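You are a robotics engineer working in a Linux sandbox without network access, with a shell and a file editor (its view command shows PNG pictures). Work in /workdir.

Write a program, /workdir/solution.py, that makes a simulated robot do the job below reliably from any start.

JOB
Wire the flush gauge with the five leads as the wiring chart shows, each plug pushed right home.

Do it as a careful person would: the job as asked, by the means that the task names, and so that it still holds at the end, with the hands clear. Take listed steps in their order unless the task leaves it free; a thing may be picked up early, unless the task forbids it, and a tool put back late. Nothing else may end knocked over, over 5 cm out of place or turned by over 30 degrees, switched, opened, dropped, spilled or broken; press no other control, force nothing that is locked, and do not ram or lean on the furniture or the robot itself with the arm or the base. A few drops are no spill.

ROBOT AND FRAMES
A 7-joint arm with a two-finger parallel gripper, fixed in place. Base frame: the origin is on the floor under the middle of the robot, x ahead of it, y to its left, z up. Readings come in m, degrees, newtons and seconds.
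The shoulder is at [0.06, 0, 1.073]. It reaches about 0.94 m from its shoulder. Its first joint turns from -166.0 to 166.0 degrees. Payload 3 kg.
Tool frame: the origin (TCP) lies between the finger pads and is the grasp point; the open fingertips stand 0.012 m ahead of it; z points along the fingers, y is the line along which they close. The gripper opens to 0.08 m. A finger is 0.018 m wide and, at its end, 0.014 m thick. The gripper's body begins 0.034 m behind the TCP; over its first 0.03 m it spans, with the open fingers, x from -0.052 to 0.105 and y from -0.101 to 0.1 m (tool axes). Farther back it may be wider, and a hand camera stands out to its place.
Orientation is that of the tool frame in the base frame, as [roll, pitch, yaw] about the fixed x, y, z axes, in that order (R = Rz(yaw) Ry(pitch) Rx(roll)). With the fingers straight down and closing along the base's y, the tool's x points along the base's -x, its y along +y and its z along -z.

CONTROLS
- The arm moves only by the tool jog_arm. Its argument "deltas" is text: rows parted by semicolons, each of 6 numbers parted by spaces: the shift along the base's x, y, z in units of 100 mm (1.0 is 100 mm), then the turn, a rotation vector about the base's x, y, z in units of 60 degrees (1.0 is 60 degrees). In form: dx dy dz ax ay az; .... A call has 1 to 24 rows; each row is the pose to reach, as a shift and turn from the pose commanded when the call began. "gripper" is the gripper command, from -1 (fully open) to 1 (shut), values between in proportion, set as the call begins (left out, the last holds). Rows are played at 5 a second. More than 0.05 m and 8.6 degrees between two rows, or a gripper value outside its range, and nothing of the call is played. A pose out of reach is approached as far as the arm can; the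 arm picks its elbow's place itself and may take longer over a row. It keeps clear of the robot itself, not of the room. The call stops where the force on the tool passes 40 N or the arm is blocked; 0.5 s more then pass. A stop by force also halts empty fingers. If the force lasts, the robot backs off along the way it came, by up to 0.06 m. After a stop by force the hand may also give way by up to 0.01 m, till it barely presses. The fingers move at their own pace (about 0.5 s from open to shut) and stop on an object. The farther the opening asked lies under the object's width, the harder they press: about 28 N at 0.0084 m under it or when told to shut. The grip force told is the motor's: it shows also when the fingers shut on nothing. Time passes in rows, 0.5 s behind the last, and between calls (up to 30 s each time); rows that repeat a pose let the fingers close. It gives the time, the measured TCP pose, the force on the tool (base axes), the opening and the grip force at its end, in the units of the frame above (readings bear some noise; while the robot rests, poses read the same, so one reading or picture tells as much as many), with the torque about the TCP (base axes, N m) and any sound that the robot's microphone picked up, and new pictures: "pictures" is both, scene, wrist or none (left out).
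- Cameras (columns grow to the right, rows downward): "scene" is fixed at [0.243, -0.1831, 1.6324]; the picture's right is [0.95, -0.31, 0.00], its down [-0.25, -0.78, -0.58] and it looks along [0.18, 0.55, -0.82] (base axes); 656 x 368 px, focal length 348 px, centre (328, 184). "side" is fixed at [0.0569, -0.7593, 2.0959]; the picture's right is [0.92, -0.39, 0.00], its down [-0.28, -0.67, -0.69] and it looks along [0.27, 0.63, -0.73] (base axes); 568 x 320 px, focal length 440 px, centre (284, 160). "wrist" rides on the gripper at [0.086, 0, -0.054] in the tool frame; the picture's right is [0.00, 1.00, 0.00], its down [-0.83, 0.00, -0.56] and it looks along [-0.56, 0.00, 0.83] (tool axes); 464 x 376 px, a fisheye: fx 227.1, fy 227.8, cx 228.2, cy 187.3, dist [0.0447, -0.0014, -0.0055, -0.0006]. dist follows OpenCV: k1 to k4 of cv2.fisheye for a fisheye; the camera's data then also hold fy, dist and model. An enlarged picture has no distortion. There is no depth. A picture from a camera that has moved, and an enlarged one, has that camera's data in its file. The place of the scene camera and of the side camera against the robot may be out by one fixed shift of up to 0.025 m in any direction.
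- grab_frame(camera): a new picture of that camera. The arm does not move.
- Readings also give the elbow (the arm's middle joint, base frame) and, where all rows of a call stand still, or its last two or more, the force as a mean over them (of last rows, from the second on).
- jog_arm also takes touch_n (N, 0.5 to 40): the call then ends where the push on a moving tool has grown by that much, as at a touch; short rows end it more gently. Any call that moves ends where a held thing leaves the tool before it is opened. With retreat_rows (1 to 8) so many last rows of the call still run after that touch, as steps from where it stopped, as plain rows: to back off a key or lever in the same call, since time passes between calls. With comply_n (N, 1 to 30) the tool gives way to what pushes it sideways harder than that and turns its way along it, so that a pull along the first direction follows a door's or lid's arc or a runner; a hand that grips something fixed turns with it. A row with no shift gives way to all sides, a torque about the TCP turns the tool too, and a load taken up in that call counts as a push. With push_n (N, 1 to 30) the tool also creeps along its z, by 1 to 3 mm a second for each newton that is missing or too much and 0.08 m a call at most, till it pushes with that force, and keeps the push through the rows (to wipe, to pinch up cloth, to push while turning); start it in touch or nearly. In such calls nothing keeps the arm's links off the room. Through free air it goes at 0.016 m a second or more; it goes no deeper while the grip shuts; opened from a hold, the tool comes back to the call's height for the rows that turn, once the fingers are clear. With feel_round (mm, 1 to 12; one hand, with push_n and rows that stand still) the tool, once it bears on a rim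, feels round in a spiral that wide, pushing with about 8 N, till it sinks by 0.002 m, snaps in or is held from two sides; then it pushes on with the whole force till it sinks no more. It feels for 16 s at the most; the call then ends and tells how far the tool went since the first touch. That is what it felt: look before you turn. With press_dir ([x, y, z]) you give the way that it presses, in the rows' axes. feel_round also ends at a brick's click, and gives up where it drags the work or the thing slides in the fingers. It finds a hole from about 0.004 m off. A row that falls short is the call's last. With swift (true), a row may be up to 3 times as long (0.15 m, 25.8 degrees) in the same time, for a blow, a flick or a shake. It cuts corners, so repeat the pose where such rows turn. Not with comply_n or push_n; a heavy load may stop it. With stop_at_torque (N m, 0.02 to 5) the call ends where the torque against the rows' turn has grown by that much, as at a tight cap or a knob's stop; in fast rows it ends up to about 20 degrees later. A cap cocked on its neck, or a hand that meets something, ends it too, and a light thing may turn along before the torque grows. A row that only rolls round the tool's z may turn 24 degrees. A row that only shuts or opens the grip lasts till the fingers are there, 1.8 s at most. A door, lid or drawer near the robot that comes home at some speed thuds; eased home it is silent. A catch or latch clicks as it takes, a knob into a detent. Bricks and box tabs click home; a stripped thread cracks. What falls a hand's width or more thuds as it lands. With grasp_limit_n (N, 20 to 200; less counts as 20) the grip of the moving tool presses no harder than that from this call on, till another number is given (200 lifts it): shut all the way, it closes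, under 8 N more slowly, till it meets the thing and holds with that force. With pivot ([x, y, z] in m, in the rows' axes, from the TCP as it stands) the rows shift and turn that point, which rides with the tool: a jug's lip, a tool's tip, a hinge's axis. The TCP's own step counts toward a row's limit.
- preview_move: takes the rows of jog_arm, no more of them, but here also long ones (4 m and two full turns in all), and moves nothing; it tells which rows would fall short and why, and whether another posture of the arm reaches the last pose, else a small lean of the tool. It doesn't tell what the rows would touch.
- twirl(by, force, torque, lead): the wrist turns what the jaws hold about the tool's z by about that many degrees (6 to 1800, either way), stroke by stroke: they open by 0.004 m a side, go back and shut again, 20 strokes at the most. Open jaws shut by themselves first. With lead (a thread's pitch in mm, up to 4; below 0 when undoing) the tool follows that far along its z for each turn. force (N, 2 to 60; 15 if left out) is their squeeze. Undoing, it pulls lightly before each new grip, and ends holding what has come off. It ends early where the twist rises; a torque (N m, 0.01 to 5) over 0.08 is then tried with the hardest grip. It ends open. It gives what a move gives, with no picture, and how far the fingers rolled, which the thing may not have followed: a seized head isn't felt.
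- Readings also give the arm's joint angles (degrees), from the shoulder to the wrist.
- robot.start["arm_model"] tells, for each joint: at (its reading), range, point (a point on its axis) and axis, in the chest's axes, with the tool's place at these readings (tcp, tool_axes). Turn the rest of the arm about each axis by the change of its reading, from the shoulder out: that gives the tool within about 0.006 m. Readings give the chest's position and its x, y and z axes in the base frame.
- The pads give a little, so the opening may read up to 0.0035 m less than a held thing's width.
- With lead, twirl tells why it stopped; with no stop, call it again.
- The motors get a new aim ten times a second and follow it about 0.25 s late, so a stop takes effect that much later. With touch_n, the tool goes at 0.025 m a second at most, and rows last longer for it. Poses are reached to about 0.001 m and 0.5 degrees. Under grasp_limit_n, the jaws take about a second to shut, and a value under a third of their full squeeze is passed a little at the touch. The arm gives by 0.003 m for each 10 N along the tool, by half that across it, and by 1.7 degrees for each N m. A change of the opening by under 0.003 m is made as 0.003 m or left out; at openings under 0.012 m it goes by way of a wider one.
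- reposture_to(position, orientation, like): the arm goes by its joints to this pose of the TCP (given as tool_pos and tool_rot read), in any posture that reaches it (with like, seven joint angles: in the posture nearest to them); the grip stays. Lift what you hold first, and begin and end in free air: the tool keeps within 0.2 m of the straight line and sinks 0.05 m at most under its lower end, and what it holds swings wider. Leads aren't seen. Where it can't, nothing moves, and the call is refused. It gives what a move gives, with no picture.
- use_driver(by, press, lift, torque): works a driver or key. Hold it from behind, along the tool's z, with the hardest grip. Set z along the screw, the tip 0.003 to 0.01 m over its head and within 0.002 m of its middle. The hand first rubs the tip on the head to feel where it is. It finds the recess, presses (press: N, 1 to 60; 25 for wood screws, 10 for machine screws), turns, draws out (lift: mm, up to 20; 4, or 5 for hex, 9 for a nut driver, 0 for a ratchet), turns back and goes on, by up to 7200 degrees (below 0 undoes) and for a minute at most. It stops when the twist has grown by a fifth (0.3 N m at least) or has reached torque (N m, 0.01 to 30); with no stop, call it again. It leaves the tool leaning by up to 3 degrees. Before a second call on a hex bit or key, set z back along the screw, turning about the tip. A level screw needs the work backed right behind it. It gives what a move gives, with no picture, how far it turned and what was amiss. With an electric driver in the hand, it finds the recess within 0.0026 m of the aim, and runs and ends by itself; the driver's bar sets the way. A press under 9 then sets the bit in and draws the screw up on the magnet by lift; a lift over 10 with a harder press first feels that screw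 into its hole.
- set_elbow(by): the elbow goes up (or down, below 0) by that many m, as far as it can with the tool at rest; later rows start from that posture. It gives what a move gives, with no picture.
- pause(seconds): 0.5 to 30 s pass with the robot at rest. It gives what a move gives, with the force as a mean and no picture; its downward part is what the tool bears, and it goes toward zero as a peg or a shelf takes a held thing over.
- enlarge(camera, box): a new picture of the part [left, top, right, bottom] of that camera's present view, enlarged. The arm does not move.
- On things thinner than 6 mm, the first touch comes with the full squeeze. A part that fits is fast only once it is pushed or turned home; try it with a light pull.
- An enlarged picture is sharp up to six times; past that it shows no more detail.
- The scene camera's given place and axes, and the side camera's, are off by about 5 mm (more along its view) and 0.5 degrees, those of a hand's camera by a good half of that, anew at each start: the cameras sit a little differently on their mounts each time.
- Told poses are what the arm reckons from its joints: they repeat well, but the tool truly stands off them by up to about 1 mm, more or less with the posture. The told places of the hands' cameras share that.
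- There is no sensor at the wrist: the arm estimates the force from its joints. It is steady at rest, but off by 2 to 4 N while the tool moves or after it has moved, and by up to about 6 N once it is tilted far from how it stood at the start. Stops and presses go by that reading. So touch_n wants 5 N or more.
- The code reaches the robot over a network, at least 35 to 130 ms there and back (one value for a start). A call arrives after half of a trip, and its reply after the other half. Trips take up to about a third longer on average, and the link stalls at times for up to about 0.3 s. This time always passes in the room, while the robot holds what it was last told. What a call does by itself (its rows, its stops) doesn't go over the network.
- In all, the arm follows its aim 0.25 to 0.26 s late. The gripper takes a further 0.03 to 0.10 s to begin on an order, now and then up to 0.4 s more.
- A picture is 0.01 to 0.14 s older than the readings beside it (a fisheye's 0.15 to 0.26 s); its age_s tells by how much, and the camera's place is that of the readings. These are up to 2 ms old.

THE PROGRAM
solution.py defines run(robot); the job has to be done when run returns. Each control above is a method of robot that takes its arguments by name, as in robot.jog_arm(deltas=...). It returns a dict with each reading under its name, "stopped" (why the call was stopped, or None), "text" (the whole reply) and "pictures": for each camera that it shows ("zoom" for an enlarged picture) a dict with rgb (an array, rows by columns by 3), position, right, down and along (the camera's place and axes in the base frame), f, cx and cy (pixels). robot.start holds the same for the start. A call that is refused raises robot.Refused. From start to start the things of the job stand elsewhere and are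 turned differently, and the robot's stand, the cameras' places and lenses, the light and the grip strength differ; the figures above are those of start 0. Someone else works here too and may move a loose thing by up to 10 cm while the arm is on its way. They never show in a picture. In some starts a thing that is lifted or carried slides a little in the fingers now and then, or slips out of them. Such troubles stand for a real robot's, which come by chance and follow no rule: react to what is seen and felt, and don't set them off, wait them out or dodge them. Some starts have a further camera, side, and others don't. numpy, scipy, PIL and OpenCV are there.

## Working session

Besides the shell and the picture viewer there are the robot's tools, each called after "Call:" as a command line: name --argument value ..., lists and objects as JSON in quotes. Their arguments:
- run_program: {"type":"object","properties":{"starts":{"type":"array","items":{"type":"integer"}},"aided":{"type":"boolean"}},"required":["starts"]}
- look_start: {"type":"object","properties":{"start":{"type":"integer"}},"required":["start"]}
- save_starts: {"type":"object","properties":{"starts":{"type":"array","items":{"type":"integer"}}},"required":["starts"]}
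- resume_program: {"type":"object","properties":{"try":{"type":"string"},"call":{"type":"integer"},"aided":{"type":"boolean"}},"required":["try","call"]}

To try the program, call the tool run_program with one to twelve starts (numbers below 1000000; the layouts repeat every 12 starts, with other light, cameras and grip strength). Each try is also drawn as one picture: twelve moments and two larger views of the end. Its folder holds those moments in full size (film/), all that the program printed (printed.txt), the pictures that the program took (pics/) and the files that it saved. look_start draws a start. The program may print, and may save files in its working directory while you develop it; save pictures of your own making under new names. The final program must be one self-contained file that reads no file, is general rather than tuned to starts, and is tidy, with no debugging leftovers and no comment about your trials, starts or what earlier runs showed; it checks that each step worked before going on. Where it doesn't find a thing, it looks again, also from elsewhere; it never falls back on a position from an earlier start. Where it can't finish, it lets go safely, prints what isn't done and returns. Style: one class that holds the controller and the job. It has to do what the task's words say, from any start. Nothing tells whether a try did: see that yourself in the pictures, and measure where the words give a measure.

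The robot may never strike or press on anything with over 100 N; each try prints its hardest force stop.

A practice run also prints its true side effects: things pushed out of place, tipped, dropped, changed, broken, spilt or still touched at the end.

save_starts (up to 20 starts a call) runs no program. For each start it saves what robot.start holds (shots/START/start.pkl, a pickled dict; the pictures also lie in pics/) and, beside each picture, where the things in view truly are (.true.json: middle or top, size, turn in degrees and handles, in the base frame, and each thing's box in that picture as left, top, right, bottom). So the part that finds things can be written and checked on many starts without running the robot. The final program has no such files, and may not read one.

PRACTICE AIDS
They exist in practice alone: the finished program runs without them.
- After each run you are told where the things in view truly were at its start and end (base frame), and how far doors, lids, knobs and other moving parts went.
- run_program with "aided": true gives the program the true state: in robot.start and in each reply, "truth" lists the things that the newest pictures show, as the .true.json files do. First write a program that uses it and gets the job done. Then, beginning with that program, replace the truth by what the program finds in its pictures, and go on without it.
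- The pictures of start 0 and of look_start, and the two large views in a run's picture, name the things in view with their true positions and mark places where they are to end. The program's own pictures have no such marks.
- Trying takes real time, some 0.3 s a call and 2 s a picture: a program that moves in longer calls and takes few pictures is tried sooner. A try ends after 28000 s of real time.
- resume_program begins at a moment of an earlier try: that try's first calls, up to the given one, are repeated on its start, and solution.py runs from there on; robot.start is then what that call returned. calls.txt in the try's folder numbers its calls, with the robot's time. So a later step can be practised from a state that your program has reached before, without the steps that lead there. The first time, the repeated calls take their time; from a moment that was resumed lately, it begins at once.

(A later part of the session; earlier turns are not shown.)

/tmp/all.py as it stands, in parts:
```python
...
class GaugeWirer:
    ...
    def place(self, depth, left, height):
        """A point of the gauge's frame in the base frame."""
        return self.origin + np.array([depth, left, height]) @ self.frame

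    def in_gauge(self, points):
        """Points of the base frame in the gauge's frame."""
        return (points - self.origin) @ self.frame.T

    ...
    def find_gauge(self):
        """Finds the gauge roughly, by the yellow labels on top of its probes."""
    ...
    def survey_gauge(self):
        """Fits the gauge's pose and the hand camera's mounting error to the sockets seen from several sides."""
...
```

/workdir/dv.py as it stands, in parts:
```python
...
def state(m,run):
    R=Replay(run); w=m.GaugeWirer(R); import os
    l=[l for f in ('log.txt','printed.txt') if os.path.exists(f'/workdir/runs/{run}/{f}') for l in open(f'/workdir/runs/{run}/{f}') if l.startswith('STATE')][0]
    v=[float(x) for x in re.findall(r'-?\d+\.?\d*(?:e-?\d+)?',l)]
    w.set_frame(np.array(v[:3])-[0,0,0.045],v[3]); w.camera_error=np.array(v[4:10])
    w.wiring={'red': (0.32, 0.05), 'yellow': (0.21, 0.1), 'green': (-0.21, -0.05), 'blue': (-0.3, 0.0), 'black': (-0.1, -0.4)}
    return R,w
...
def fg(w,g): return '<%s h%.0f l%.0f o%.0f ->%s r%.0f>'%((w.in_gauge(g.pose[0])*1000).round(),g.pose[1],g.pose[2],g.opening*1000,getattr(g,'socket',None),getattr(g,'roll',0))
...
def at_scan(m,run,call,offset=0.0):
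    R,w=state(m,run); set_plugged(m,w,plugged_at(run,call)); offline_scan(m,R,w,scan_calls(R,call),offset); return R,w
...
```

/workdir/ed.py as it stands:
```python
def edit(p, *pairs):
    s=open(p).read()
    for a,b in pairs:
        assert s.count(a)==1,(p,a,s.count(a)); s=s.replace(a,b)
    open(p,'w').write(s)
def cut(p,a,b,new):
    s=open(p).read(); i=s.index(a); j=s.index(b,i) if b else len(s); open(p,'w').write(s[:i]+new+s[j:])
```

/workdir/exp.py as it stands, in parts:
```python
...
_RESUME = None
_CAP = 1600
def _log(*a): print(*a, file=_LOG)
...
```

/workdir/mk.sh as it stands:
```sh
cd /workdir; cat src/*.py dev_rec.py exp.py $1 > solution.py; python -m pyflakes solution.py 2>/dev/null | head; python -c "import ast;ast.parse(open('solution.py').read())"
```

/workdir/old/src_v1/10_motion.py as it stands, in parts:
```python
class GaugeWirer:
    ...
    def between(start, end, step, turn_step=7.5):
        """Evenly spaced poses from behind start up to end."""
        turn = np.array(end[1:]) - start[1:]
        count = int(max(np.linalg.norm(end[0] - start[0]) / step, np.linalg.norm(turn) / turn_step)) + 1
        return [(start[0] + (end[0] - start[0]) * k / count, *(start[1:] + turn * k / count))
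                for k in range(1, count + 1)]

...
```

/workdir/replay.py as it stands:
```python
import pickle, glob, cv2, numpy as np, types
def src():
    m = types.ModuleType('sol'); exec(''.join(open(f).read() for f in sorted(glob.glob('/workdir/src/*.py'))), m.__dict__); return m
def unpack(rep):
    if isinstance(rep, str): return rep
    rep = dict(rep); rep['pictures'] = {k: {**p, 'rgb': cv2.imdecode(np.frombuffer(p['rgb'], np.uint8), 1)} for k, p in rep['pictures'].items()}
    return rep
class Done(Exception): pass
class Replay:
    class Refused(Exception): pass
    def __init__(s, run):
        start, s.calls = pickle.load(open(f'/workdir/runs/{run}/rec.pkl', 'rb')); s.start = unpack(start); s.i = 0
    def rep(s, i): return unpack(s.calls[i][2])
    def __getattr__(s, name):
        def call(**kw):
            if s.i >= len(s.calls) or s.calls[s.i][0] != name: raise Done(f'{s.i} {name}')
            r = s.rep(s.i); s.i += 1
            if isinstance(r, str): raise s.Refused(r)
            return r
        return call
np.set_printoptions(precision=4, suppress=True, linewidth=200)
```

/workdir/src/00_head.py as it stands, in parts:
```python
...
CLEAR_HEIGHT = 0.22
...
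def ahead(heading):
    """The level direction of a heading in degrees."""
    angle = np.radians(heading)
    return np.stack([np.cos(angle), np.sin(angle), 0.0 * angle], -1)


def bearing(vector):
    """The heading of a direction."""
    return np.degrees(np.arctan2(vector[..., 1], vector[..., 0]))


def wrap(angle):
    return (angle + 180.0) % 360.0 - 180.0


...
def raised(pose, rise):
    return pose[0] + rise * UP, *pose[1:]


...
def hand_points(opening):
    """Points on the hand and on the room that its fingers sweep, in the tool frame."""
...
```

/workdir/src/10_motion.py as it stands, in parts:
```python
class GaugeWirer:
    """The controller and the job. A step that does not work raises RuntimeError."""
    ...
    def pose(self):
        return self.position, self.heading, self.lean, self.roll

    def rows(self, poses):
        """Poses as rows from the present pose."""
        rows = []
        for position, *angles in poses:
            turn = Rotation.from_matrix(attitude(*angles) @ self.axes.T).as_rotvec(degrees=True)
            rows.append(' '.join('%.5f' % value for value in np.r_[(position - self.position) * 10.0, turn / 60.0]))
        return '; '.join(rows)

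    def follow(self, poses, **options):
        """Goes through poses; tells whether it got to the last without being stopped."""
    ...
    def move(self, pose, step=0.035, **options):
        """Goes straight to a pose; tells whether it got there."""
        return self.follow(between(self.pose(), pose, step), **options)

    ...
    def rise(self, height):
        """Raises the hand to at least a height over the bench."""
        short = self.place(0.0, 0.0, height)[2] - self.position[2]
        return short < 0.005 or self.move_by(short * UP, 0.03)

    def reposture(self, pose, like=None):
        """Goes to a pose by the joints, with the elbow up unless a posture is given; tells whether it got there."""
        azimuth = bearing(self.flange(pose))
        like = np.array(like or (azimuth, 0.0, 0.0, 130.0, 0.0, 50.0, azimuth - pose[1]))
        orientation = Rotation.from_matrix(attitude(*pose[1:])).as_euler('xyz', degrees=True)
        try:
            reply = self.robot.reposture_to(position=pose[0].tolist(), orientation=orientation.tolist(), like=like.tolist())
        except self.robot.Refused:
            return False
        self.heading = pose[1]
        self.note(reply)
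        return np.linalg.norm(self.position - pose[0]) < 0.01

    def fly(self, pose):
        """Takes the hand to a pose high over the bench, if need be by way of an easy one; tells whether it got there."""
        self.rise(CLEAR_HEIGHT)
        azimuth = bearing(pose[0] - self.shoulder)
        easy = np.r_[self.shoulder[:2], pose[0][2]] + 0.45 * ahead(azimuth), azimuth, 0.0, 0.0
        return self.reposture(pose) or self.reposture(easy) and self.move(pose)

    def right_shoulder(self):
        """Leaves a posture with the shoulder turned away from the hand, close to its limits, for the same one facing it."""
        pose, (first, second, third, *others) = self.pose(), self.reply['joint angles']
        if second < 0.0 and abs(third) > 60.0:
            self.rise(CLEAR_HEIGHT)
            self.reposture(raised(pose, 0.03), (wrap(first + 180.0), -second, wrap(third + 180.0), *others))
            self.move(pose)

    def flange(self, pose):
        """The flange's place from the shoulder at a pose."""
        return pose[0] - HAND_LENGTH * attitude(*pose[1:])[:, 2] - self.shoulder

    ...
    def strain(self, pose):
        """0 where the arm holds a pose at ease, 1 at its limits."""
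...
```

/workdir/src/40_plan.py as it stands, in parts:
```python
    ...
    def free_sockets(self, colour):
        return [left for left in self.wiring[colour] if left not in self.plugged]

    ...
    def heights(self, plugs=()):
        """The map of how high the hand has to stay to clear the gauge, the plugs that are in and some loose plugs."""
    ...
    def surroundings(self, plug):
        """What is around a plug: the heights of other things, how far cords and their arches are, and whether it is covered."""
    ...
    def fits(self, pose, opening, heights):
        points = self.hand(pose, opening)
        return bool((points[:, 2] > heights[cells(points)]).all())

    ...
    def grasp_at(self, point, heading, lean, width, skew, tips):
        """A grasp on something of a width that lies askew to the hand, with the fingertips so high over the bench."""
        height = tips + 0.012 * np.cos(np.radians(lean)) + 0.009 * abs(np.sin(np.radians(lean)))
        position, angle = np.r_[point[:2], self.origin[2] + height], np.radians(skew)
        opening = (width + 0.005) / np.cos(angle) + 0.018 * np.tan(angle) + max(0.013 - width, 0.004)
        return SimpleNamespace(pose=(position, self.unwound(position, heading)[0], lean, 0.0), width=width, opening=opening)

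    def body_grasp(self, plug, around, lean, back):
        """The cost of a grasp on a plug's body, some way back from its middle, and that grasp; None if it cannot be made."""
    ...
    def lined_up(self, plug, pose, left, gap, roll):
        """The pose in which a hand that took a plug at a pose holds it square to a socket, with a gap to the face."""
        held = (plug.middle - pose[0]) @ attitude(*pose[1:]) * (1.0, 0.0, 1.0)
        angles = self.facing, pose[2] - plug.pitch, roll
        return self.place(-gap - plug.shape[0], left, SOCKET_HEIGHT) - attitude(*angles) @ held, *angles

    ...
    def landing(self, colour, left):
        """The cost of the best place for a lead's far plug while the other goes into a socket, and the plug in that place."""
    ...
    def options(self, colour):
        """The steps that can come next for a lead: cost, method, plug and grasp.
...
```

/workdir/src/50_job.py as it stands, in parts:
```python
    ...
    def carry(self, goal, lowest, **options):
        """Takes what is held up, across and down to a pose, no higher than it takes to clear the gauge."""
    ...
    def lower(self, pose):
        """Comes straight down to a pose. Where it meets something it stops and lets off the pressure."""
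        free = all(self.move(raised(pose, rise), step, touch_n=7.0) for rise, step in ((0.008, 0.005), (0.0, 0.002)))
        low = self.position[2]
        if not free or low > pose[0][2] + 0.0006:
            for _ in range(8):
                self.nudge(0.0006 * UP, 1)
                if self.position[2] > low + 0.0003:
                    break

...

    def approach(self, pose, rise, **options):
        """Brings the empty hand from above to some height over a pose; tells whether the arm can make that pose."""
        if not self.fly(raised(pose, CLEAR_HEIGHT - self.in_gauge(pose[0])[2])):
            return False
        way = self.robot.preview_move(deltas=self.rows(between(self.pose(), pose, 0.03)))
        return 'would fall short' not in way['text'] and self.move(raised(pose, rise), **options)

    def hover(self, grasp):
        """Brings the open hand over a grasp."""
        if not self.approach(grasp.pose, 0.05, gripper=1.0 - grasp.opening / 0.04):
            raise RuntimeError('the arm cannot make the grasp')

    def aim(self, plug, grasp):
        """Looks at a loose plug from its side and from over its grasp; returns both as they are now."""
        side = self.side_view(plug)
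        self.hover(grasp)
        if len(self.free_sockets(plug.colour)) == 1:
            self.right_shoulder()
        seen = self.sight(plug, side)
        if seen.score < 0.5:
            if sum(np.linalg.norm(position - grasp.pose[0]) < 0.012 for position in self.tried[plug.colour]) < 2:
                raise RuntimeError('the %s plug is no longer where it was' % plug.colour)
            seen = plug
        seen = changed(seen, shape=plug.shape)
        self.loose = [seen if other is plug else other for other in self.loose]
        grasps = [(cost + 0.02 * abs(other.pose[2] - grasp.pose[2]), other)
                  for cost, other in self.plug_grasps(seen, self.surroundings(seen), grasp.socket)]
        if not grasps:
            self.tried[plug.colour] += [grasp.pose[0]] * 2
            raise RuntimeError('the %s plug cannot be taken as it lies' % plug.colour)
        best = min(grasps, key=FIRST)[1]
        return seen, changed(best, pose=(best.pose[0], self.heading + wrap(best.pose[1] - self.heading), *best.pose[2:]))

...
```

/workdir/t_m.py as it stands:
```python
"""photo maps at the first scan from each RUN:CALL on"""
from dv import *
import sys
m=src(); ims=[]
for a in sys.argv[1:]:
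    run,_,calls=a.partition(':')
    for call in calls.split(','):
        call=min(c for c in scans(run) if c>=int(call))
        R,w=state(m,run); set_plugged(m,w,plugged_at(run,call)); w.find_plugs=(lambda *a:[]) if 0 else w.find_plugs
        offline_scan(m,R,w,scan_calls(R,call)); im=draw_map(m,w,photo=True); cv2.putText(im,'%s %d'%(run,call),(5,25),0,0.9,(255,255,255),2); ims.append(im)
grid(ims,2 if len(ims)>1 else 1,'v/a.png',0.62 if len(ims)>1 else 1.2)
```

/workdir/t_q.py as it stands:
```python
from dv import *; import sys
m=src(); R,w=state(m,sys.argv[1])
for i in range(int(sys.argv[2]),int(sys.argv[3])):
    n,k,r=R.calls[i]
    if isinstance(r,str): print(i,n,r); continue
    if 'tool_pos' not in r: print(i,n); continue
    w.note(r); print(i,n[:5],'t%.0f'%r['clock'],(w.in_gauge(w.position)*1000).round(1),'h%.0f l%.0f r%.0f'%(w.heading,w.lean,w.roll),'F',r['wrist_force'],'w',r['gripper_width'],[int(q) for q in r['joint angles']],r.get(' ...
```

```bash
cd /workdir; sed -i 's/^_CAP = 1600/_CAP = 2400/' exp.py; python t_q.py 039_start209 152 160 | cut -c1-150;  python t_q.py 039_start204 105 110 | cut -c1-150; python t_q.py 039_start204 639 644 | cut -c1-150; python t_q.py 039_start208 283 288 | cut -c1-150; grep -h "passed its limit" runs/02[4-9]*/log.txt runs/03[1-8]*/log.txt | cut -c1-110
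```

```text
152 repos t341 [-127.7 -521.2  219.6] h-95 l28 r-0 F [-2.5, -1.5, -2.1] w 0.0271 [-40, -7, 23, 146, -38, 40, 107]   
153 preview_move
154 jog_a t345 [-128.  -521.2   67.7] h-95 l28 r0 F [-2.3, 0.9, -1.5] w 0.0271 [-130, -37, 122, 148, 15, 11, 78]   
155 jog_a t347 [-128.8 -520.7  219.9] h-95 l28 r0 F [-1.1, -0.4, -3.5] w 0.0271 [-93, -33, 80, 149, 10, 32, 73]   
156 repos t350 [ -74.1 -442.3   92.5] h-101 l-4 r9 F [-1.7, 0.0, -1.8] w 0.0271 [-5, 14, -4, 145, 22, 11, 69]  the force on the tool passed its limit 
157 jog_a t352 [-127.6 -521.1   67.9] h-95 l28 r0 F [-2.0, -0.5, -1.4] w 0.0271 [41, 30, -55, 147, -17, 11, 103]   
158 pause t354 [-127.8 -521.2   67.7] h-95 l28 r0 F [-1.9, -0.5, -1.4] w 0.0271 [41, 30, -55, 147, -17, 11, 103]   
159 enlarge
105 jog_a t227 [-127.8 -386.1   61.5] h165 l-0 r0 F [0.0, -0.1, -1.6] w 0.02 [30, 10, -24, 160, 22, 10, -180]   
106 jog_a t230 [-127.9 -385.5   19. ] h165 l-0 r0 F [-0.2, -0.5, -1.1] w 0.02 [16, 19, -7, 156, 34, 4, -190]   
107 jog_a t231 [-128.1 -385.4   12.9] h165 l0 r-0 F [0.2, 0.4, -0.2] w 0.02 [14, 21, -5, 156, 36, 3, -191]  stopped in row 5: the force on the tool pa
108 jog_a t232 [-128.  -385.4   13. ] h165 l0 r-0 F [0.2, 0.4, -0.1] w 0.02 [14, 21, -5, 156, 36, 3, -191]   
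109 jog_a t233 [-128.1 -385.6   14.2] h165 l0 r-0 F [0.1, 0.6, -0.9] w 0.02 [14, 20, -6, 156, 35, 4, -191]   
639 jog_a t1447 [-263.6  -43.    62. ] h120 l0 r0 F [2.0, -0.4, -1.3] w 0.0224 [57, 13, 0, 152, 2, 13, -65]   
640 jog_a t1450 [-263.9  -43.    18.5] h120 l-0 r0 F [0.5, -0.2, 0.3] w 0.0224 [57, 22, 0, 150, 1, 7, -64]   
641 jog_a t1452 [-263.8  -42.3   12.8] h120 l-0 r0 F [-0.1, -2.0, 1.0] w 0.0224 [57, 23, 0, 149, 1, 6, -64]  stopped in row 5: the force on the tool p
642 jog_a t1452 [-263.8  -42.3   12.8] h120 l-0 r0 F [0.2, -1.2, -0.3] w 0.0224 [57, 23, 0, 149, 1, 6, -64]   
643 jog_a t1453 [-263.7  -42.4   13.8] h120 l-0 r0 F [0.2, -1.6, -0.7] w 0.0224 [57, 23, 0, 149, 1, 7, -64]   
283 jog_a t605 [-96.4   6.5  61.8] h45 l0 r0 F [0.1, -0.3, -0.7] w 0.023 [38, 21, -1, 137, 1, 20, -9]   
284 jog_a t607 [-95.9   7.2  18.5] h45 l-0 r-0 F [0.7, -0.2, -0.5] w 0.023 [38, 28, -1, 135, 1, 16, -9]   
285 jog_a t609 [-95.6   7.5  13.2] h45 l-0 r-0 F [-0.4, -0.7, 0.0] w 0.023 [37, 29, -1, 134, 1, 15, -9]  stopped in row 6: the force on the tool passe
286 jog_a t610 [-95.6   7.5  13.2] h45 l-0 r-0 F [-0.4, -0.7, -0.1] w 0.023 [38, 29, -1, 134, 1, 15, -9]   
287 jog_a t610 [-95.7   7.6  14.3] h45 l-0 r-0 F [-0.8, -1.2, 0.1] w 0.023 [38, 29, -1, 134, 1, 16, -9]   
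   ! #99 (-10.3,-209.8,79.9) h0 l12 F[-0.1, -1.7, -0.5] w0.0227 stopped in row 6: the force on the tool passed
   ! #627 (-178.7,-132.1,12.7) h165 l-0 F[-0.4, -1.1, -0.9] w0.0196 stopped in row 6: the force on the tool pa
   ! #390 (-39.1,-100.6,50.2) h-0 l1 F[-2.0, -0.1, -2.1] w0.018 stopped in row 5: the force on the tool passed
   ! #54 (-84.8,174.9,29.9) h89 l0 F[0.2, -2.7, 0.9] w0.003 stopped in row 3: the force on the tool passed its
```

```bash
cd /workdir; cat > t_fk.py <<'E'
from dv import *; import sys,glob
from scipy.spatial.transform import Rotation
m=src()
def fk(model,chest,q):
    p=np.array(model['tcp']); A=np.array(model['tool_axes']).T
    for k in range(6,-1,-1):
        Rk=Rotation.from_rotvec(np.array(model['axis'][k])*np.radians(q[k]-model['at'][k])).as_matrix(); o=np.array(model['point'][k])
        p=o+Rk@(p-o); A=Rk@A
    return p+chest,A
def clear(w,model,chest,a,b):
    best=9; low=9; deep=-9
    for s in np.linspace(0,1,21):
        p,A=fk(model,chest,np.array(a)*(1-s)+np.array(b)*s)
        pts=w.in_gauge(p+m.hand_points(0.03)@A.T); low=min(low,pts[:,2].min()); deep=max(deep,pts[:,0].max())
        for lo,hi in np.array(m.GAUGE_BOXES+[((0.27,-0.3,0),(0.4,0.3,0.45))]): best=min(best,np.linalg.norm(np.maximum(np.maximum(lo-pts,pts-hi),0),axis=1).min())
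    return round(best*1000),round(low*1000),round(deep*1000)
mir=[];nor=[]
for d in sorted(glob.glob('runs/'+sys.argv[1])):
    R,w=state(m,d[5:]); model=R.start['arm_model']; chest=np.array(R.start['chest position']); prev=None
    for j,(n,kw,rep) in enumerate(R.calls):
        if isinstance(rep,str) or 'joint angles' not in rep: continue
        if n=='reposture_to':
            a=prev['joint angles']
            if kw['like'][3]!=130.0:
                b=[m.wrap(a[0]+180),-a[1],m.wrap(a[2]+180),*a[3:]]
                mir.append((clear(w,model,chest,a,b),clear(w,model,chest,a,rep['joint angles']),d[9:],j,[int(x) for x in a[:3]]))
            else: nor.append((clear(w,model,chest,a,rep['joint angles']),d[9:],j,[int(x) for x in a],[int(x) for x in rep['joint angles']]))
        prev=rep
print(len(mir),len(nor))
for x in sorted(mir)[:10]: print(x)
for x in sorted(nor)[:8]: print(x)
E
python t_fk.py '039*'
```

```text
31 427
((5, 14, 38), (0, -3, 56), 'start208', 96, [-106, -55, 87])
((32, 67, -3), (0, 75, 36), 'start209', 156, [-93, -33, 80])
((59, -10, -31), (34, -27, -12), 'start201', 126, [-104, -61, 82])
((61, 39, -28), (50, 23, -28), 'start204', 216, [-44, -41, 66])
((70, 20, -27), (56, -18, -34), 'start204', 418, [-49, -59, 79])
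((73, 37, -30), (51, -8, -34), 'start205', 427, [-59, -56, 83])
((75, 35, -57), (55, 33, -44), 'start200', 127, [-57, -33, 47])
((77, 31, -34), (61, -11, -36), 'start209', 347, [-60, -57, 82])
((79, 106, -33), (47, 64, -32), 'start206', 401, [-50, -24, 76])
((82, 55, -61), (62, 40, -48), 'start206', 154, [-79, -30, 63])
((29, 126, -1), 'start208', 114, [99, 19, -105, 149, 73, 20, -69], [-21, -16, 6, 140, -1, 66, -14])
((38, 58, -6), 'start202', 141, [97, 45, -99, 150, 88, 41, -67], [-7, -17, 0, 142, -2, 67, -6])
((43, 154, -5), 'start210', 142, [-103, 21, 77, 142, -45, 9, 12], [-27, -5, 8, 129, -3, 67, -17])
((44, 35, -4), 'start201', 143, [77, 54, -97, 146, 94, 56, -80], [-31, -13, 10, 138, -2, 66, -20])
((46, 164, -4), 'start207', 140, [-86, 24, 65, 133, -42, 13, 12], [-14, 2, -2, 119, -3, 69, -15])
((46, 170, -4), 'start205', 115, [-100, 10, 87, 148, -35, 4, 18], [-11, -9, 4, 133, 0, 67, -7])
((46, 172, -4), 'start206', 172, [-99, 9, 85, 148, -36, 3, 19], [-11, -9, 4, 133, -1, 67, -7])
((48, 172, -5), 'start209', 174, [-101, 8, 88, 148, -30, 4, 14], [-10, -9, 3, 133, -1, 67, -6])
```

```bash
cd /workdir; python t_fk.py '034*'; python t_fk.py '029*' | head -6; cat x_lay.py | head -30
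```

```text
0 297
((28, 85, 0), 'start33', 258, [-119, 43, 90, 145, -73, 27, 28], [-32, -13, 11, 137, -2, 66, -20])
((48, 185, 102), 'start39', 135, [-1, 28, -28, 103, -131, -33, 118], [-1, 2, -15, 119, -3, 68, -15])
((65, 205, 14), 'start47', 110, [-117, -26, 108, 131, 72, 26, -63], [-21, 0, 9, 122, -2, 69, -10])
((66, 205, 88), 'start29', 208, [-136, -22, 113, 124, -116, -31, 111], [-11, -9, 4, 133, -1, 67, -6])
((66, 205, 95), 'start26', 166, [-139, -23, 116, 121, -120, -32, 116], [-11, -8, 4, 133, -1, 67, -6])
((66, 206, 93), 'start36', 276, [-113, -18, 96, 133, -121, -27, 118], [-1, -18, 0, 142, 0, 67, -1])
((69, 205, 23), 'start47', 192, [-5, 8, 4, 130, -1, 26, 0], [-11, 0, 0, 122, -2, 68, -10])
((69, 205, 92), 'start92', 140, [-124, -17, 102, 131, -125, -30, 116], [-8, -17, 0, 142, -1, 67, -7])
0 292
((30, 131, -1), 'start24', 245, [-137, 10, 126, 156, -50, 2, 36], [-1, -18, 0, 142, 0, 67, -1])
((36, 132, 1), 'start28', 355, [-156, 8, 149, 157, -27, 1, 19], [-22, -16, 7, 140, -1, 67, -14])
((39, 157, 2), 'start30', 164, [-100, 22, 75, 141, -45, 10, 12], [-31, -5, 12, 128, -3, 67, -17])
((50, 184, 95), 'start35', 108, [-162, -28, 136, 109, -124, -32, 118], [-32, 0, 20, 122, -2, 69, -10])
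((52, 169, 23), 'start24', 136, [-106, 2, 127, 142, -15, 26, 32], [-1, -18, 0, 142, 0, 67, 0])
def _x_tell(self, tag=''):
    r=self.robot.grab_frame(camera='scene'); T=r['truth']
    _log('X',tag,_mm(self.position),' '.join(t['name'].split()[1][0]+_mm(t['centre'])+('y%.0f t%.0f'%(t['yaw'],t['tilt']) if 'plug' in t['name'] else '') for t in T if t['name'][:3]=='red' and np.linalg.norm(t['centre']-self.position)>0.03))
def _x_work(self):
    global _W; _W = self
    self.survey_gauge()
    for k,(d,l) in enumerate(((-0.16,-0.39),(-0.2,-0.45),(-0.16,-0.1),(-0.2,-0.39),(-0.16,-0.2),(-0.16,-0.48))):
        line=self.lay_line(new_plug('red',self.place(d,l,0.007),-90.0))
        self.glide(line[0]); _x_tell(self,'aim %s %s'%(d,l))
        for i in range(2): self.settle(0.5); _x_tell(self,'wait')
        self.sweep(between(*line[:2], 0.004) + line[1:2] * 5); _x_tell(self,'down')
        arc = [pose for leg in zip(line[1:], line[2:]) for pose in between(*leg, 0.012)]
        n=6 if k==0 else 100
        for i in range(0,len(arc),n):
            self.sweep(arc[i:i+n]); _x_tell(self)
        self.move((self.place(-0.16,self.in_gauge(self.position)[1],LIFT),*self.pose()[1:]),0.012)
GaugeWirer.work=_x_work
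GaugeWirer.let_go=lambda *a,**k: None
```

```bash
cd /workdir; python - <<'E'
from ed import *
cut('src/10_motion.py','    def right_shoulder(self):','    def flange(self, pose):','')
edit('src/10_motion.py',('''    def reposture(self, pose, like=None):
        """Goes to a pose by the joints, with the elbow up unless a posture is given; tells whether it got there."""
        azimuth = bearing(self.flange(pose))
        like = np.array(like or (azimuth, 0.0, 0.0, 130.0, 0.0, 50.0, azimuth - pose[1]))
''','''    def reposture(self, pose):
        """Goes to a pose by the joints, with the elbow up; tells whether it got there."""
        azimuth = bearing(self.flange(pose))
        like = np.array([azimuth, 0.0, 0.0, 130.0, 0.0, 50.0, azimuth - pose[1]])
'''))
edit('src/50_job.py',('''        if len(self.free_sockets(plug.colour)) == 1:
            self.right_shoulder()
''',''),('((0.008, 0.005), (0.0, 0.002))','((0.006, 0.005), (0.0, 0.0008))'))
cut('src/50_job.py','    def approach(self','    def hover(self','''    def approach(self, pose, rise, **options):
        """Brings the empty hand from above to some height over a pose; tells whether the arm can make that pose.

        Where there is room, a hand that is to lean far comes down upright, which keeps the shoulder facing it.
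        """
        low = raised(pose, rise)
        upright = *low[:2], 0.0, 0.0
        roomy = self.strain(upright) < 0.6 and self.fits(raised(upright, -0.015), 0.05, self.heights())
        via = upright if pose[2] > 21.0 and roomy else low
        if not self.fly(raised(via, CLEAR_HEIGHT - self.in_gauge(via[0])[2])):
            return False
        way = self.robot.preview_move(deltas=self.rows(between(self.pose(), via, 0.03) + between(via, pose, 0.03)))
        return 'would fall short' not in way['text'] and self.follow([via, low], **options)

''')
E
cat > x_ro.py <<'E'
def _x_work(self):
    global _W; _W = self
    self.find_gauge(); self.survey_gauge()
    self.wiring = {'black': (-0.1, -0.4)}
    for d, l, h in ((-0.208, -0.51, -100), (-0.168, -0.53, -90), (-0.128, -0.52, -95), (-0.103, -0.53, -85), (-0.135, -0.445, -75), (-0.19, -0.5, -80), (-0.15, -0.4, -95), (-0.16, -0.54, -110)):
        g = self.grasp_at(self.place(d, l, 0), self.facing + h, 28.0, 0.018, 0, 0.016)
        if self.strain(g.pose) > 1: _log('X', d, l, h, 'strain'); continue
        ok = self.approach(g.pose, 0.036, gripper=0.5); q0 = self.reply['joint angles']
        if not ok: _log('X', d, l, h, 'approach failed', self.reply['text'][-200:]); continue
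        self.move(g.pose, 0.005); q1 = self.reply['joint angles']
        before = (self.place(-0.057, -0.4, 0.055), self.facing, 28.0, 0.0)
        try: self.carry(raised(before, 0.015), 0.105); ok = True
        except RuntimeError: ok = False
        ok2 = ok and self.move(before, 0.01)
        _log('X', d, l, h, 'st%.1f' % self.strain(g.pose), [int(x) for x in q0[:3]], [int(x) for x in q1], [int(x) for x in self.reply['joint angles']], ok, ok2)
        self.rise(CLEAR_HEIGHT); self.fly((self.place(-0.11, -0.4, 0.29), self.facing, -12.0, 0.0))
GaugeWirer.work = _x_work
E
sh mk.sh x_ro.py
```

```text
(no output)
```

Call:
run_program --starts '[0,8,9,11]' --aided true

```text
start 0: the program ran to its end; ended at 159 s after 77 calls; force stops 0; side effects: none; picture: runs/040_start0/film.png
truly, at the start (base frame, m): red lead middle [0.256, 0.347, 0.743]; red plug middle [0.265, 0.643, 0.747], turned -2.0 degrees; red plug middle [0.246, 0.052, 0.747], turned 178.0 degrees; yellow lead middle [0.323, 0.425, 0.743]; yellow plug middle [0.321, 0.721, 0.747], turned 1.0 degrees; yellow plug middle [0.327, 0.13, 0.747], turned -180.0 degrees; green lead middle [0.491, 0.25, 0.743]; green plug middle [0.536, 0.54, 0.747], turned -9.0 degrees; green plug middle [0.451, -0.038, 0.747], turned -179.0 degrees; blue lead middle [0.459, 0.246, 0.743]; blue plug middle [0.448, 0.538, 0.747], turned -3.0 degrees; blue plug middle [0.512, -0.042, 0.747], turned -176.0 degrees; black lead middle [0.489, 0.352, 0.743]; black plug middle [0.53, 0.645, 0.746], turned -7.0 degrees; black plug middle [0.423, 0.066, 0.746], turned 162.0 degrees
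truly, at the end (base frame, m): red lead middle [0.256, 0.347, 0.743]; red plug middle [0.246, 0.052, 0.747], turned 178.0 degrees; yellow lead middle [0.323, 0.425, 0.743]; yellow plug middle [0.327, 0.13, 0.747], turned -180.0 degrees; green lead middle [0.491, 0.25, 0.743]; green plug middle [0.536, 0.54, 0.747], turned -9.0 degrees; green plug middle [0.451, -0.038, 0.747], turned -179.0 degrees; blue lead middle [0.459, 0.246, 0.743]; blue plug middle [0.448, 0.538, 0.747], turned -3.0 degrees; blue plug middle [0.512, -0.042, 0.747], turned -176.0 degrees; black lead middle [0.489, 0.352, 0.743]; black plug middle [0.53, 0.645, 0.746], turned -7.0 degrees; black plug middle [0.423, 0.066, 0.746], turned 162.0 degrees
Not done: the red lead has 0 of its 2 plugs in.
Not done: the yellow lead has 0 of its 2 plugs in.
Not done: the green lead has 0 of its 2 plugs in.
Not done: the blue lead has 0 of its 2 plugs in.
Not done: the black lead has 0 of its 2 plugs in.

start 8: the program ran to its end; ended at 197 s after 84 calls; force stops 0; side effects: none; picture: runs/040_start8/film.png
truly, at the start (base frame, m): red lead middle [0.297, 0.484, 0.743]; red plug middle [0.34, 0.773, 0.747], turned -15.0 degrees; red plug middle [0.259, 0.193, 0.747], turned 169.0 degrees; yellow lead middle [0.312, 0.394, 0.744]; yellow plug middle [0.292, 0.687, 0.747], turned 0.0 degrees; yellow plug middle [0.315, 0.102, 0.747], turned -180.0 degrees; green lead middle [0.376, 0.378, 0.743]; green plug middle [0.386, 0.673, 0.747], turned -2.0 degrees; green plug middle [0.367, 0.082, 0.747], turned 178.0 degrees; blue lead middle [0.428, 0.23, 0.743]; blue plug middle [0.412, 0.525, 0.747], turned 3.0 degrees; blue plug middle [0.445, -0.065, 0.747], turned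 -177.0 degrees; black lead middle [0.526, 0.263, 0.743]; black plug middle [0.538, 0.558, 0.746], turned -3.0 degrees; black plug middle [0.511, -0.032, 0.746], turned 177.0 degrees
truly, at the end (base frame, m): red lead middle [0.297, 0.484, 0.743]; red plug middle [0.34, 0.773, 0.747], turned -15.0 degrees; red plug middle [0.259, 0.193, 0.747], turned 169.0 degrees; yellow lead middle [0.312, 0.394, 0.744]; yellow plug middle [0.292, 0.687, 0.747], turned 0.0 degrees; yellow plug middle [0.315, 0.102, 0.747], turned -180.0 degrees; green lead middle [0.376, 0.378, 0.743]; green plug middle [0.386, 0.673, 0.747], turned -2.0 degrees; green plug middle [0.367, 0.082, 0.747], turned 178.0 degrees; blue lead middle [0.428, 0.23, 0.743]; blue plug middle [0.412, 0.525, 0.747], turned 3.0 degrees; blue plug middle [0.445, -0.065, 0.747], turned -177.0 degrees; black lead middle [0.526, 0.263, 0.743]; black plug middle [0.538, 0.558, 0.746], turned -3.0 degrees; black plug middle [0.511, -0.032, 0.746], turned 177.0 degrees
Not done: the red lead has 0 of its 2 plugs in.
Not done: the yellow lead has 0 of its 2 plugs in.
Not done: the green lead has 0 of its 2 plugs in.
Not done: the blue lead has 0 of its 2 plugs in.
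Not done: the black lead has 0 of its 2 plugs in.

start 9: the program ran to its end; ended at 210 s after 96 calls; force stops 0; side effects: none; picture: runs/040_start9/film.png
truly, at the start (base frame, m): red lead middle [0.282, 0.198, 0.743]; red plug middle [0.29, 0.494, 0.747], turned -2.0 degrees; red plug middle [0.273, -0.098, 0.747], turned 178.0 degrees; yellow lead middle [0.36, 0.348, 0.743]; yellow plug middle [0.39, 0.643, 0.747], turned -6.0 degrees; yellow plug middle [0.333, 0.054, 0.747], turned 174.0 degrees; green lead middle [0.458, 0.275, 0.743]; green plug middle [0.407, 0.565, 0.747], turned 11.0 degrees; green plug middle [0.523, -0.012, 0.747], turned -166.0 degrees; blue lead middle [0.397, 0.182, 0.743]; blue plug middle [0.395, 0.477, 0.747], turned 0.0 degrees; blue plug middle [0.4, -0.114, 0.747], turned -180.0 degrees; black lead middle [0.494, 0.093, 0.742]; black plug middle [0.489, 0.387, 0.746], turned 1.0 degrees; black plug middle [0.497, -0.201, 0.746], turned -179.0 degrees
truly, at the end (base frame, m): red lead middle [0.282, 0.198, 0.743]; red plug middle [0.29, 0.494, 0.747], turned -2.0 degrees; red plug middle [0.273, -0.098, 0.747], turned 178.0 degrees; yellow lead middle [0.36, 0.348, 0.743]; yellow plug middle [0.39, 0.643, 0.747], turned -6.0 degrees; yellow plug middle [0.333, 0.054, 0.747], turned 174.0 degrees; green lead middle [0.458, 0.275, 0.743]; green plug middle [0.407, 0.565, 0.747], turned 11.0 degrees; green plug middle [0.523, -0.012, 0.747], turned -166.0 degrees; blue lead middle [0.397, 0.182, 0.743]; blue plug middle [0.395, 0.477, 0.747], turned 0.0 degrees; blue plug middle [0.4, -0.114, 0.747], turned -180.0 degrees; black lead middle [0.494, 0.093, 0.742]; black plug middle [0.489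, 0.387, 0.746], turned 1.0 degrees; black plug middle [0.497, -0.201, 0.746], turned -179.0 degrees
Not done: the red lead has 0 of its 2 plugs in.
Not done: the yellow lead has 0 of its 2 plugs in.
Not done: the green lead has 0 of its 2 plugs in.
Not done: the blue lead has 0 of its 2 plugs in.
Not done: the black lead has 0 of its 2 plugs in.

start 11: the program ran to its end; ended at 193 s after 92 calls; force stops 0; side effects: none; picture: runs/040_start11/film.png
truly, at the start (base frame, m): red lead middle [0.419, 0.375, 0.743]; red plug middle [0.467, 0.665, 0.747], turned -6.0 degrees; red plug middle [0.376, 0.084, 0.747], turned 178.0 degrees; yellow lead middle [0.453, 0.46, 0.744]; yellow plug middle [0.43, 0.745, 0.747], turned -7.0 degrees; yellow plug middle [0.423, 0.179, 0.747], turned 159.0 degrees; green lead middle [0.481, 0.328, 0.743]; green plug middle [0.512, 0.622, 0.747], turned -5.0 degrees; green plug middle [0.451, 0.034, 0.747], turned 174.0 degrees; blue lead middle [0.556, 0.262, 0.744]; blue plug middle [0.463, 0.539, 0.751], turned 29.0 degrees; blue plug middle [0.622, -0.025, 0.747], turned -171.0 degrees; black lead middle [0.572, 0.153, 0.743]; black plug middle [0.618, 0.443, 0.746], turned -7.0 degrees; black plug middle [0.53, -0.136, 0.746], turned 171.0 degrees
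truly, at the end (base frame, m): red lead middle [0.419, 0.375, 0.743]; red plug middle [0.467, 0.665, 0.747], turned -6.0 degrees; red plug middle [0.376, 0.084, 0.747], turned 178.0 degrees; yellow lead middle [0.453, 0.46, 0.744]; yellow plug middle [0.423, 0.179, 0.747], turned 159.0 degrees; green lead middle [0.481, 0.328, 0.743]; green plug middle [0.512, 0.622, 0.747], turned -5.0 degrees; green plug middle [0.451, 0.034, 0.747], turned 174.0 degrees; blue lead middle [0.556, 0.262, 0.744]; blue plug middle [0.463, 0.539, 0.751], turned 29.0 degrees; blue plug middle [0.622, -0.025, 0.747], turned -171.0 degrees; black lead middle [0.572, 0.153, 0.743]; black plug middle [0.618, 0.443, 0.746], turned -7.0 degrees; black plug middle [0.53, -0.136, 0.746], turned 171.0 degrees
Not done: the red lead has 0 of its 2 plugs in.
Not done: the yellow lead has 0 of its 2 plugs in.
Not done: the green lead has 0 of its 2 plugs in.
Not done: the blue lead has 0 of its 2 plugs in.
Not done: the black lead has 0 of its 2 plugs in.
```

```bash
cd /workdir; for s in 0 8 9 11; do echo == $s; grep "^X\|REFUSED\|limit" runs/040_start$s/log.txt | cut -c1-200; done
```

```text
== 0
X -0.208 -0.51 -100 strain
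X -0.168 -0.53 -90 st0.6 [59, 27, -71] [50, 35, -59, 162, -27, -4, 114] [13, 26, -17, 158, -15, -32, 13] True True
X -0.128 -0.52 -95 st0.0 [53, 25, -62] [48, 34, -53, 156, -12, 4, 107] [5, 25, -8, 158, -9, -32, 7] True True
X -0.103 -0.53 -85 st0.0 [45, 26, -59] [44, 36, -53, 153, -24, -1, 107] [10, 25, -14, 158, -11, -32, 10] True True
X -0.135 -0.445 -75 st0.5 [-91, -48, 119] [-100, -50, 129, 153, 82, 11, 28] [-163, -26, 158, 158, -17, -32, 17] True True
X -0.19 -0.5 -80 strain
X -0.15 -0.4 -95 st0.0 [-80, -52, 112] [-88, -53, 121, 154, 59, 27, 72] [-164, -26, 158, 158, -18, -32, 17] True True
X -0.16 -0.54 -110 st0.0 [54, 24, -64] [48, 34, -53, 157, 1, 9, 107] [3, 25, -7, 158, -7, -32, 5] True True
== 8
X -0.208 -0.51 -100 st0.9 [-99, -61, 115] [-104, -64, 123, 156, 91, 28, 34] [-98, -65, 110, 149, 127, 50, -84] True True
X -0.168 -0.53 -90 st0.4 [46, 29, -70] [40, 37, -58, 160, -27, -8, 108] [3, 26, -18, 157, -25, -33, 13] True True
X -0.128 -0.52 -95 st0.0 [41, 24, -59] [39, 35, -53, 154, -19, 1, 107] [5, 26, -20, 157, -25, -32, 14] True True
X -0.103 -0.53 -85 st0.0 [34, 26, -56] [35, 37, -53, 151, -30, -4, 105] [0, 26, -15, 157, -22, -33, 11] True True
X -0.135 -0.445 -75 st0.5 [62, 30, -71] [55, 39, -62, 159, -42, -9, 119] [2, 26, -17, 156, -24, -32, 13] True True
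X -0.19 -0.5 -80 strain
X -0.15 -0.4 -95 st0.1 [-88, -51, 113] [-96, -53, 123, 154, 63, 23, 63] [-162, -27, 146, 155, -36, -33, 26] True False
X -0.16 -0.54 -110 st0.0 [42, 24, -62] [38, 34, -52, 155, -7, 7, 106] [1, 26, -16, 157, -23, -32, 12] True True
== 9
X -0.208 -0.51 -100 st0.2 [30, 30, -68] [25, 39, -60, 157, -40, -10, 115] [-9, 30, -24, 148, -50, -32, 23] True True
X -0.168 -0.53 -90 st0.0 [21, 31, -62] [20, 42, -57, 150, -44, -13, 110] [-9, 30, -24, 147, -50, -32, 23] True True
X -0.128 -0.52 -95 st0.0 [17, 27, -51] [19, 37, -50, 146, -31, -1, 104] [-11, 30, -23, 148, -50, -32, 22] True True
   ! REFUSED reposture_to it found no way there; nothing moved
X -0.103 -0.53 -85 st0.0 [20, 33, -53] [16, 39, -48, 143, -29, -6, 93] [-10, 29, -23, 148, -49, -32, 22] True True
X -0.135 -0.445 -75 st0.2 [41, 37, -69] [36, 44, -60, 154, -42, -19, 106] [-9, 30, -24, 148, -50, -32, 22] True True
X -0.19 -0.5 -80 st0.6 [34, 46, -73] [28, 48, -62, 157, -40, -27, 102] [-9, 30, -24, 148, -50, -32, 23] True True
X -0.15 -0.4 -95 st0.0 [59, 32, -62] [47, 36, -50, 159, 12, 0, 85] [-10, 30, -23, 148, -50, -32, 22] True True
   ! REFUSED reposture_to it found no way there; nothing moved
X -0.16 -0.54 -110 st0.0 [12, 24, -49] [15, 35, -48, 147, -25, 5, 108] [-9, 30, -24, 147, -51, -33, 24] True True
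== 11
X -0.208 -0.51 -100 st0.0 [27, 25, -51] [29, 35, -49, 147, -20, 5, 107] [-1, 34, -22, 132, -58, -24, 44] True True
X -0.168 -0.53 -90 st0.0 [20, 28, -46] [23, 38, -46, 141, -21, 2, 97] [0, 35, -23, 131, -59, -24, 45] True True
X -0.128 -0.52 -95 st0.0 [15, 29, -37] [22, 39, -41, 134, -16, 11, 100] [-47, 36, 24, 121, -118, 0, 87] True True
X -0.103 -0.53 -85 st0.0 [15, 32, -38] [14, 38, -37, 130, -31, 8, 101] [-5, 33, -17, 133, -53, -22, 37] True True
X -0.135 -0.445 -75 st0.0 [26, 26, -44] [32, 37, -47, 142, -36, 0, 105] [1, 35, -25, 131, -61, -25, 48] True True
X -0.19 -0.5 -80 st0.0 [29, 28, -55] [30, 39, -53, 147, -37, -7, 105] [3, 36, -28, 130, -64, -26, 51] True True
X -0.15 -0.4 -95 st0.0 [39, 25, -45] [42, 35, -45, 142, -12, 14, 108] [-1, 34, -22, 132, -58, -24, 44] True True
X -0.16 -0.54 -110 st0.0 [10, 27, -34] [17, 36, -39, 134, -18, 18, 111] [-2, 34, -21, 131, -60, -23, 45] True True
```

```bash
cd /workdir; grep -h "scan" runs/039_start204/log.txt | grep -v PLUGGED | tail -6 | cut -c1-120; python t_m.py 039_start204:542,586,623,682
```

```text
#542-555 t1214 cpu2.6 scan red(-287,254,85) red(-308,-339,-95) plugged 8
#586-599 t1332 cpu2.7 scan red(-147,-397,-90) plugged 9
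#623-636 t1439 cpu3.5 scan red(-166,-270,-85) plugged 9
#651-664 t1487 cpu2.7 scan red(-183,-210,-65) plugged 9
#682-695 t1535 cpu2.7 scan red(-206,-125,-75) plugged 9
#713-726 t1592 cpu2.6 scan red(-206,-121,-75) plugged 9
```

View /workdir/v/a.png

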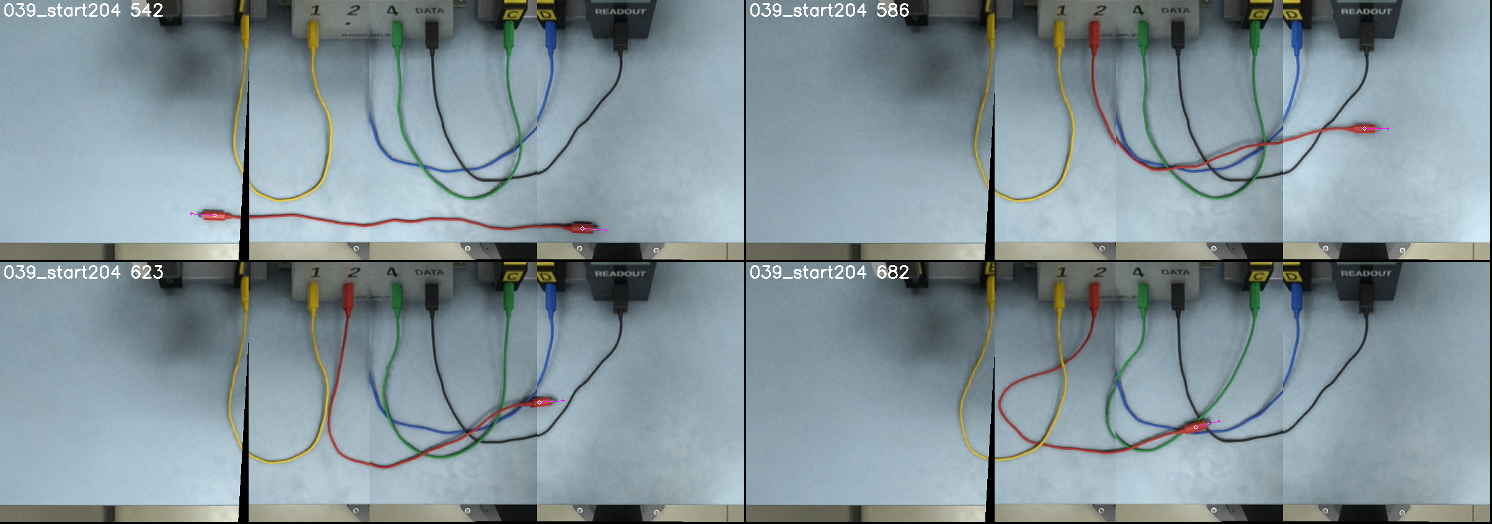

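```bash
cd /workdir; cat > t_x.py <<'E'
from dv import *; import itertools
m=src(); R,w=at_scan(m,'039_start204',586)
plug=w.loose[0]; around=w.surroundings(plug)
for lean,back in itertools.product((0.,7.,14.,21.,28.),(0.003,0.012)):
    f=w.body_grasp(plug,around,lean,back)
    g=w.grasp_at(plug.middle-back*m.ahead(plug.heading),plug.heading,lean,0.0144,0,0.002)
    hs=[w.lined_up(plug,g.pose,0.32,0.0,r) for r in (0.,6.,12.,18.)]
    print(lean,back,f and round(f[0],2),'st %.2f'%w.strain(g.pose),'fits',w.fits(g.pose,g.opening,around.heights),[(round(w.strain(h),2),w.fits(h,g.opening,around.heights)) for h in hs])
print([(round(c,2),s.__name__,fg(w,g)) for c,s,p,g in sorted(w.options('red'),key=lambda o:o[0])[:5]])
R,w=at_scan(m,'039_start204',542)
print({l:(round(w.landing('red',l)[0],2),w.in_gauge(w.landing('red',l)[1].middle).round(2)) for l in (0.32,0.05)})
print([(round(c,2),s.__name__,fg(w,g)) for c,s,p,g in sorted(w.options('red'),key=lambda o:o[0]) if s.__name__=='connect'][:12])
E
python t_x.py
```

```text
0.0 0.003 None st 0.25 fits False [(np.float64(2.19), True), (np.float64(1.84), False), (np.float64(1.53), False), (np.float64(1.25), False)]
0.0 0.012 None st 0.25 fits False [(np.float64(2.09), True), (np.float64(1.74), True), (np.float64(1.43), True), (np.float64(1.14), False)]
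7.0 0.003 None st 0.23 fits False [(np.float64(1.93), True), (np.float64(1.59), True), (np.float64(1.29), True), (np.float64(1.02), False)]
7.0 0.012 None st 0.22 fits False [(np.float64(1.83), True), (np.float64(1.5), True), (np.float64(1.19), True), (np.float64(0.92), False)]
14.0 0.003 None st 0.19 fits False [(np.float64(1.7), True), (np.float64(1.38), True), (np.float64(1.09), True), (np.float64(0.83), False)]
14.0 0.012 None st 0.16 fits False [(np.float64(1.61), True), (np.float64(1.28), True), (np.float64(0.99), True), (np.float64(0.74), False)]
21.0 0.003 None st 0.11 fits False [(np.float64(1.5), True), (np.float64(1.2), True), (np.float64(0.93), True), (np.float64(0.69), False)]
21.0 0.012 None st 0.07 fits False [(np.float64(1.41), True), (np.float64(1.11), True), (np.float64(0.83), True), (np.float64(0.6), False)]
28.0 0.003 2.35 st 0.00 fits True [(np.float64(1.33), True), (np.float64(1.05), True), (np.float64(0.81), False), (np.float64(0.59), False)]
28.0 0.012 2.35 st 0.00 fits True [(np.float64(1.25), True), (np.float64(0.97), True), (np.float64(0.72), True), (np.float64(0.5), False)]
[(2.5, 'replug', '<[-20.  50.  54.] h0 l14 o23 ->0.05 r0>'), (np.float64(2.93), 'drag', '<[-162. -283.   12.] h75 l0 o31 ->None r0>'), (np.float64(2.98), 'drag', '<[-162. -283.   14.] h90 l-18 o24 ->None r0>'), (np.float64(3.02), 'drag', '<[-162. -283.   14.] h-90 l18 o24 ->None r0>'), (np.float64(3.05), 'drag', '<[-162. -283.   14.] h75 l-18 o31 ->None r0>')]
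{0.32: (np.float64(0.87), array([-0.22,  0.01,  0.01])), 0.05: (np.float64(2.3), array([-0.15, -0.4 ,  0.01]))}
[(np.float64(14.95), 'connect', '<[-287.  251.   16.] h85 l14 o23 ->0.05 r0>'), (np.float64(14.96), 'connect', '<[-287.  251.   15.] h85 l7 o23 ->0.05 r0>'), (np.float64(15.0), 'connect', '<[-287.  254.   16.] h85 l14 o23 ->0.05 r0>'), (np.float64(15.01), 'connect', '<[-288.  247.   16.] h85 l14 o23 ->0.05 r0>'), (np.float64(15.02), 'connect', '<[-288.  247.   15.] h85 l7 o23 ->0.05 r0>'), (np.float64(15.09), 'connect', '<[-288.  242.   16.] h85 l14 o23 ->0.05 r0>'), (np.float64(15.1), 'connect', '<[-288.  242.   15.] h85 l7 o23 ->0.05 r0>'), (np.float64(15.11), 'connect', '<[-288.  242.   16.] h85 l21 o23 ->0.32 r12>'), (np.float64(15.13), 'connect', '<[-288.  247.   17.] h85 l28 o23 ->0.32 r12>'), (np.float64(15.13), 'connect', '<[-288.  242.   17.] h85 l28 o23 ->0.32 r12>'), (np.float64(15.15), 'connect', '<[-287.  251.   16.] h85 l21 o23 ->0.05 r0>'), (np.float64(15.2), 'connect', '<[-287.  254.   16.] h85 l21 o23 ->0.05 r0>')]
```

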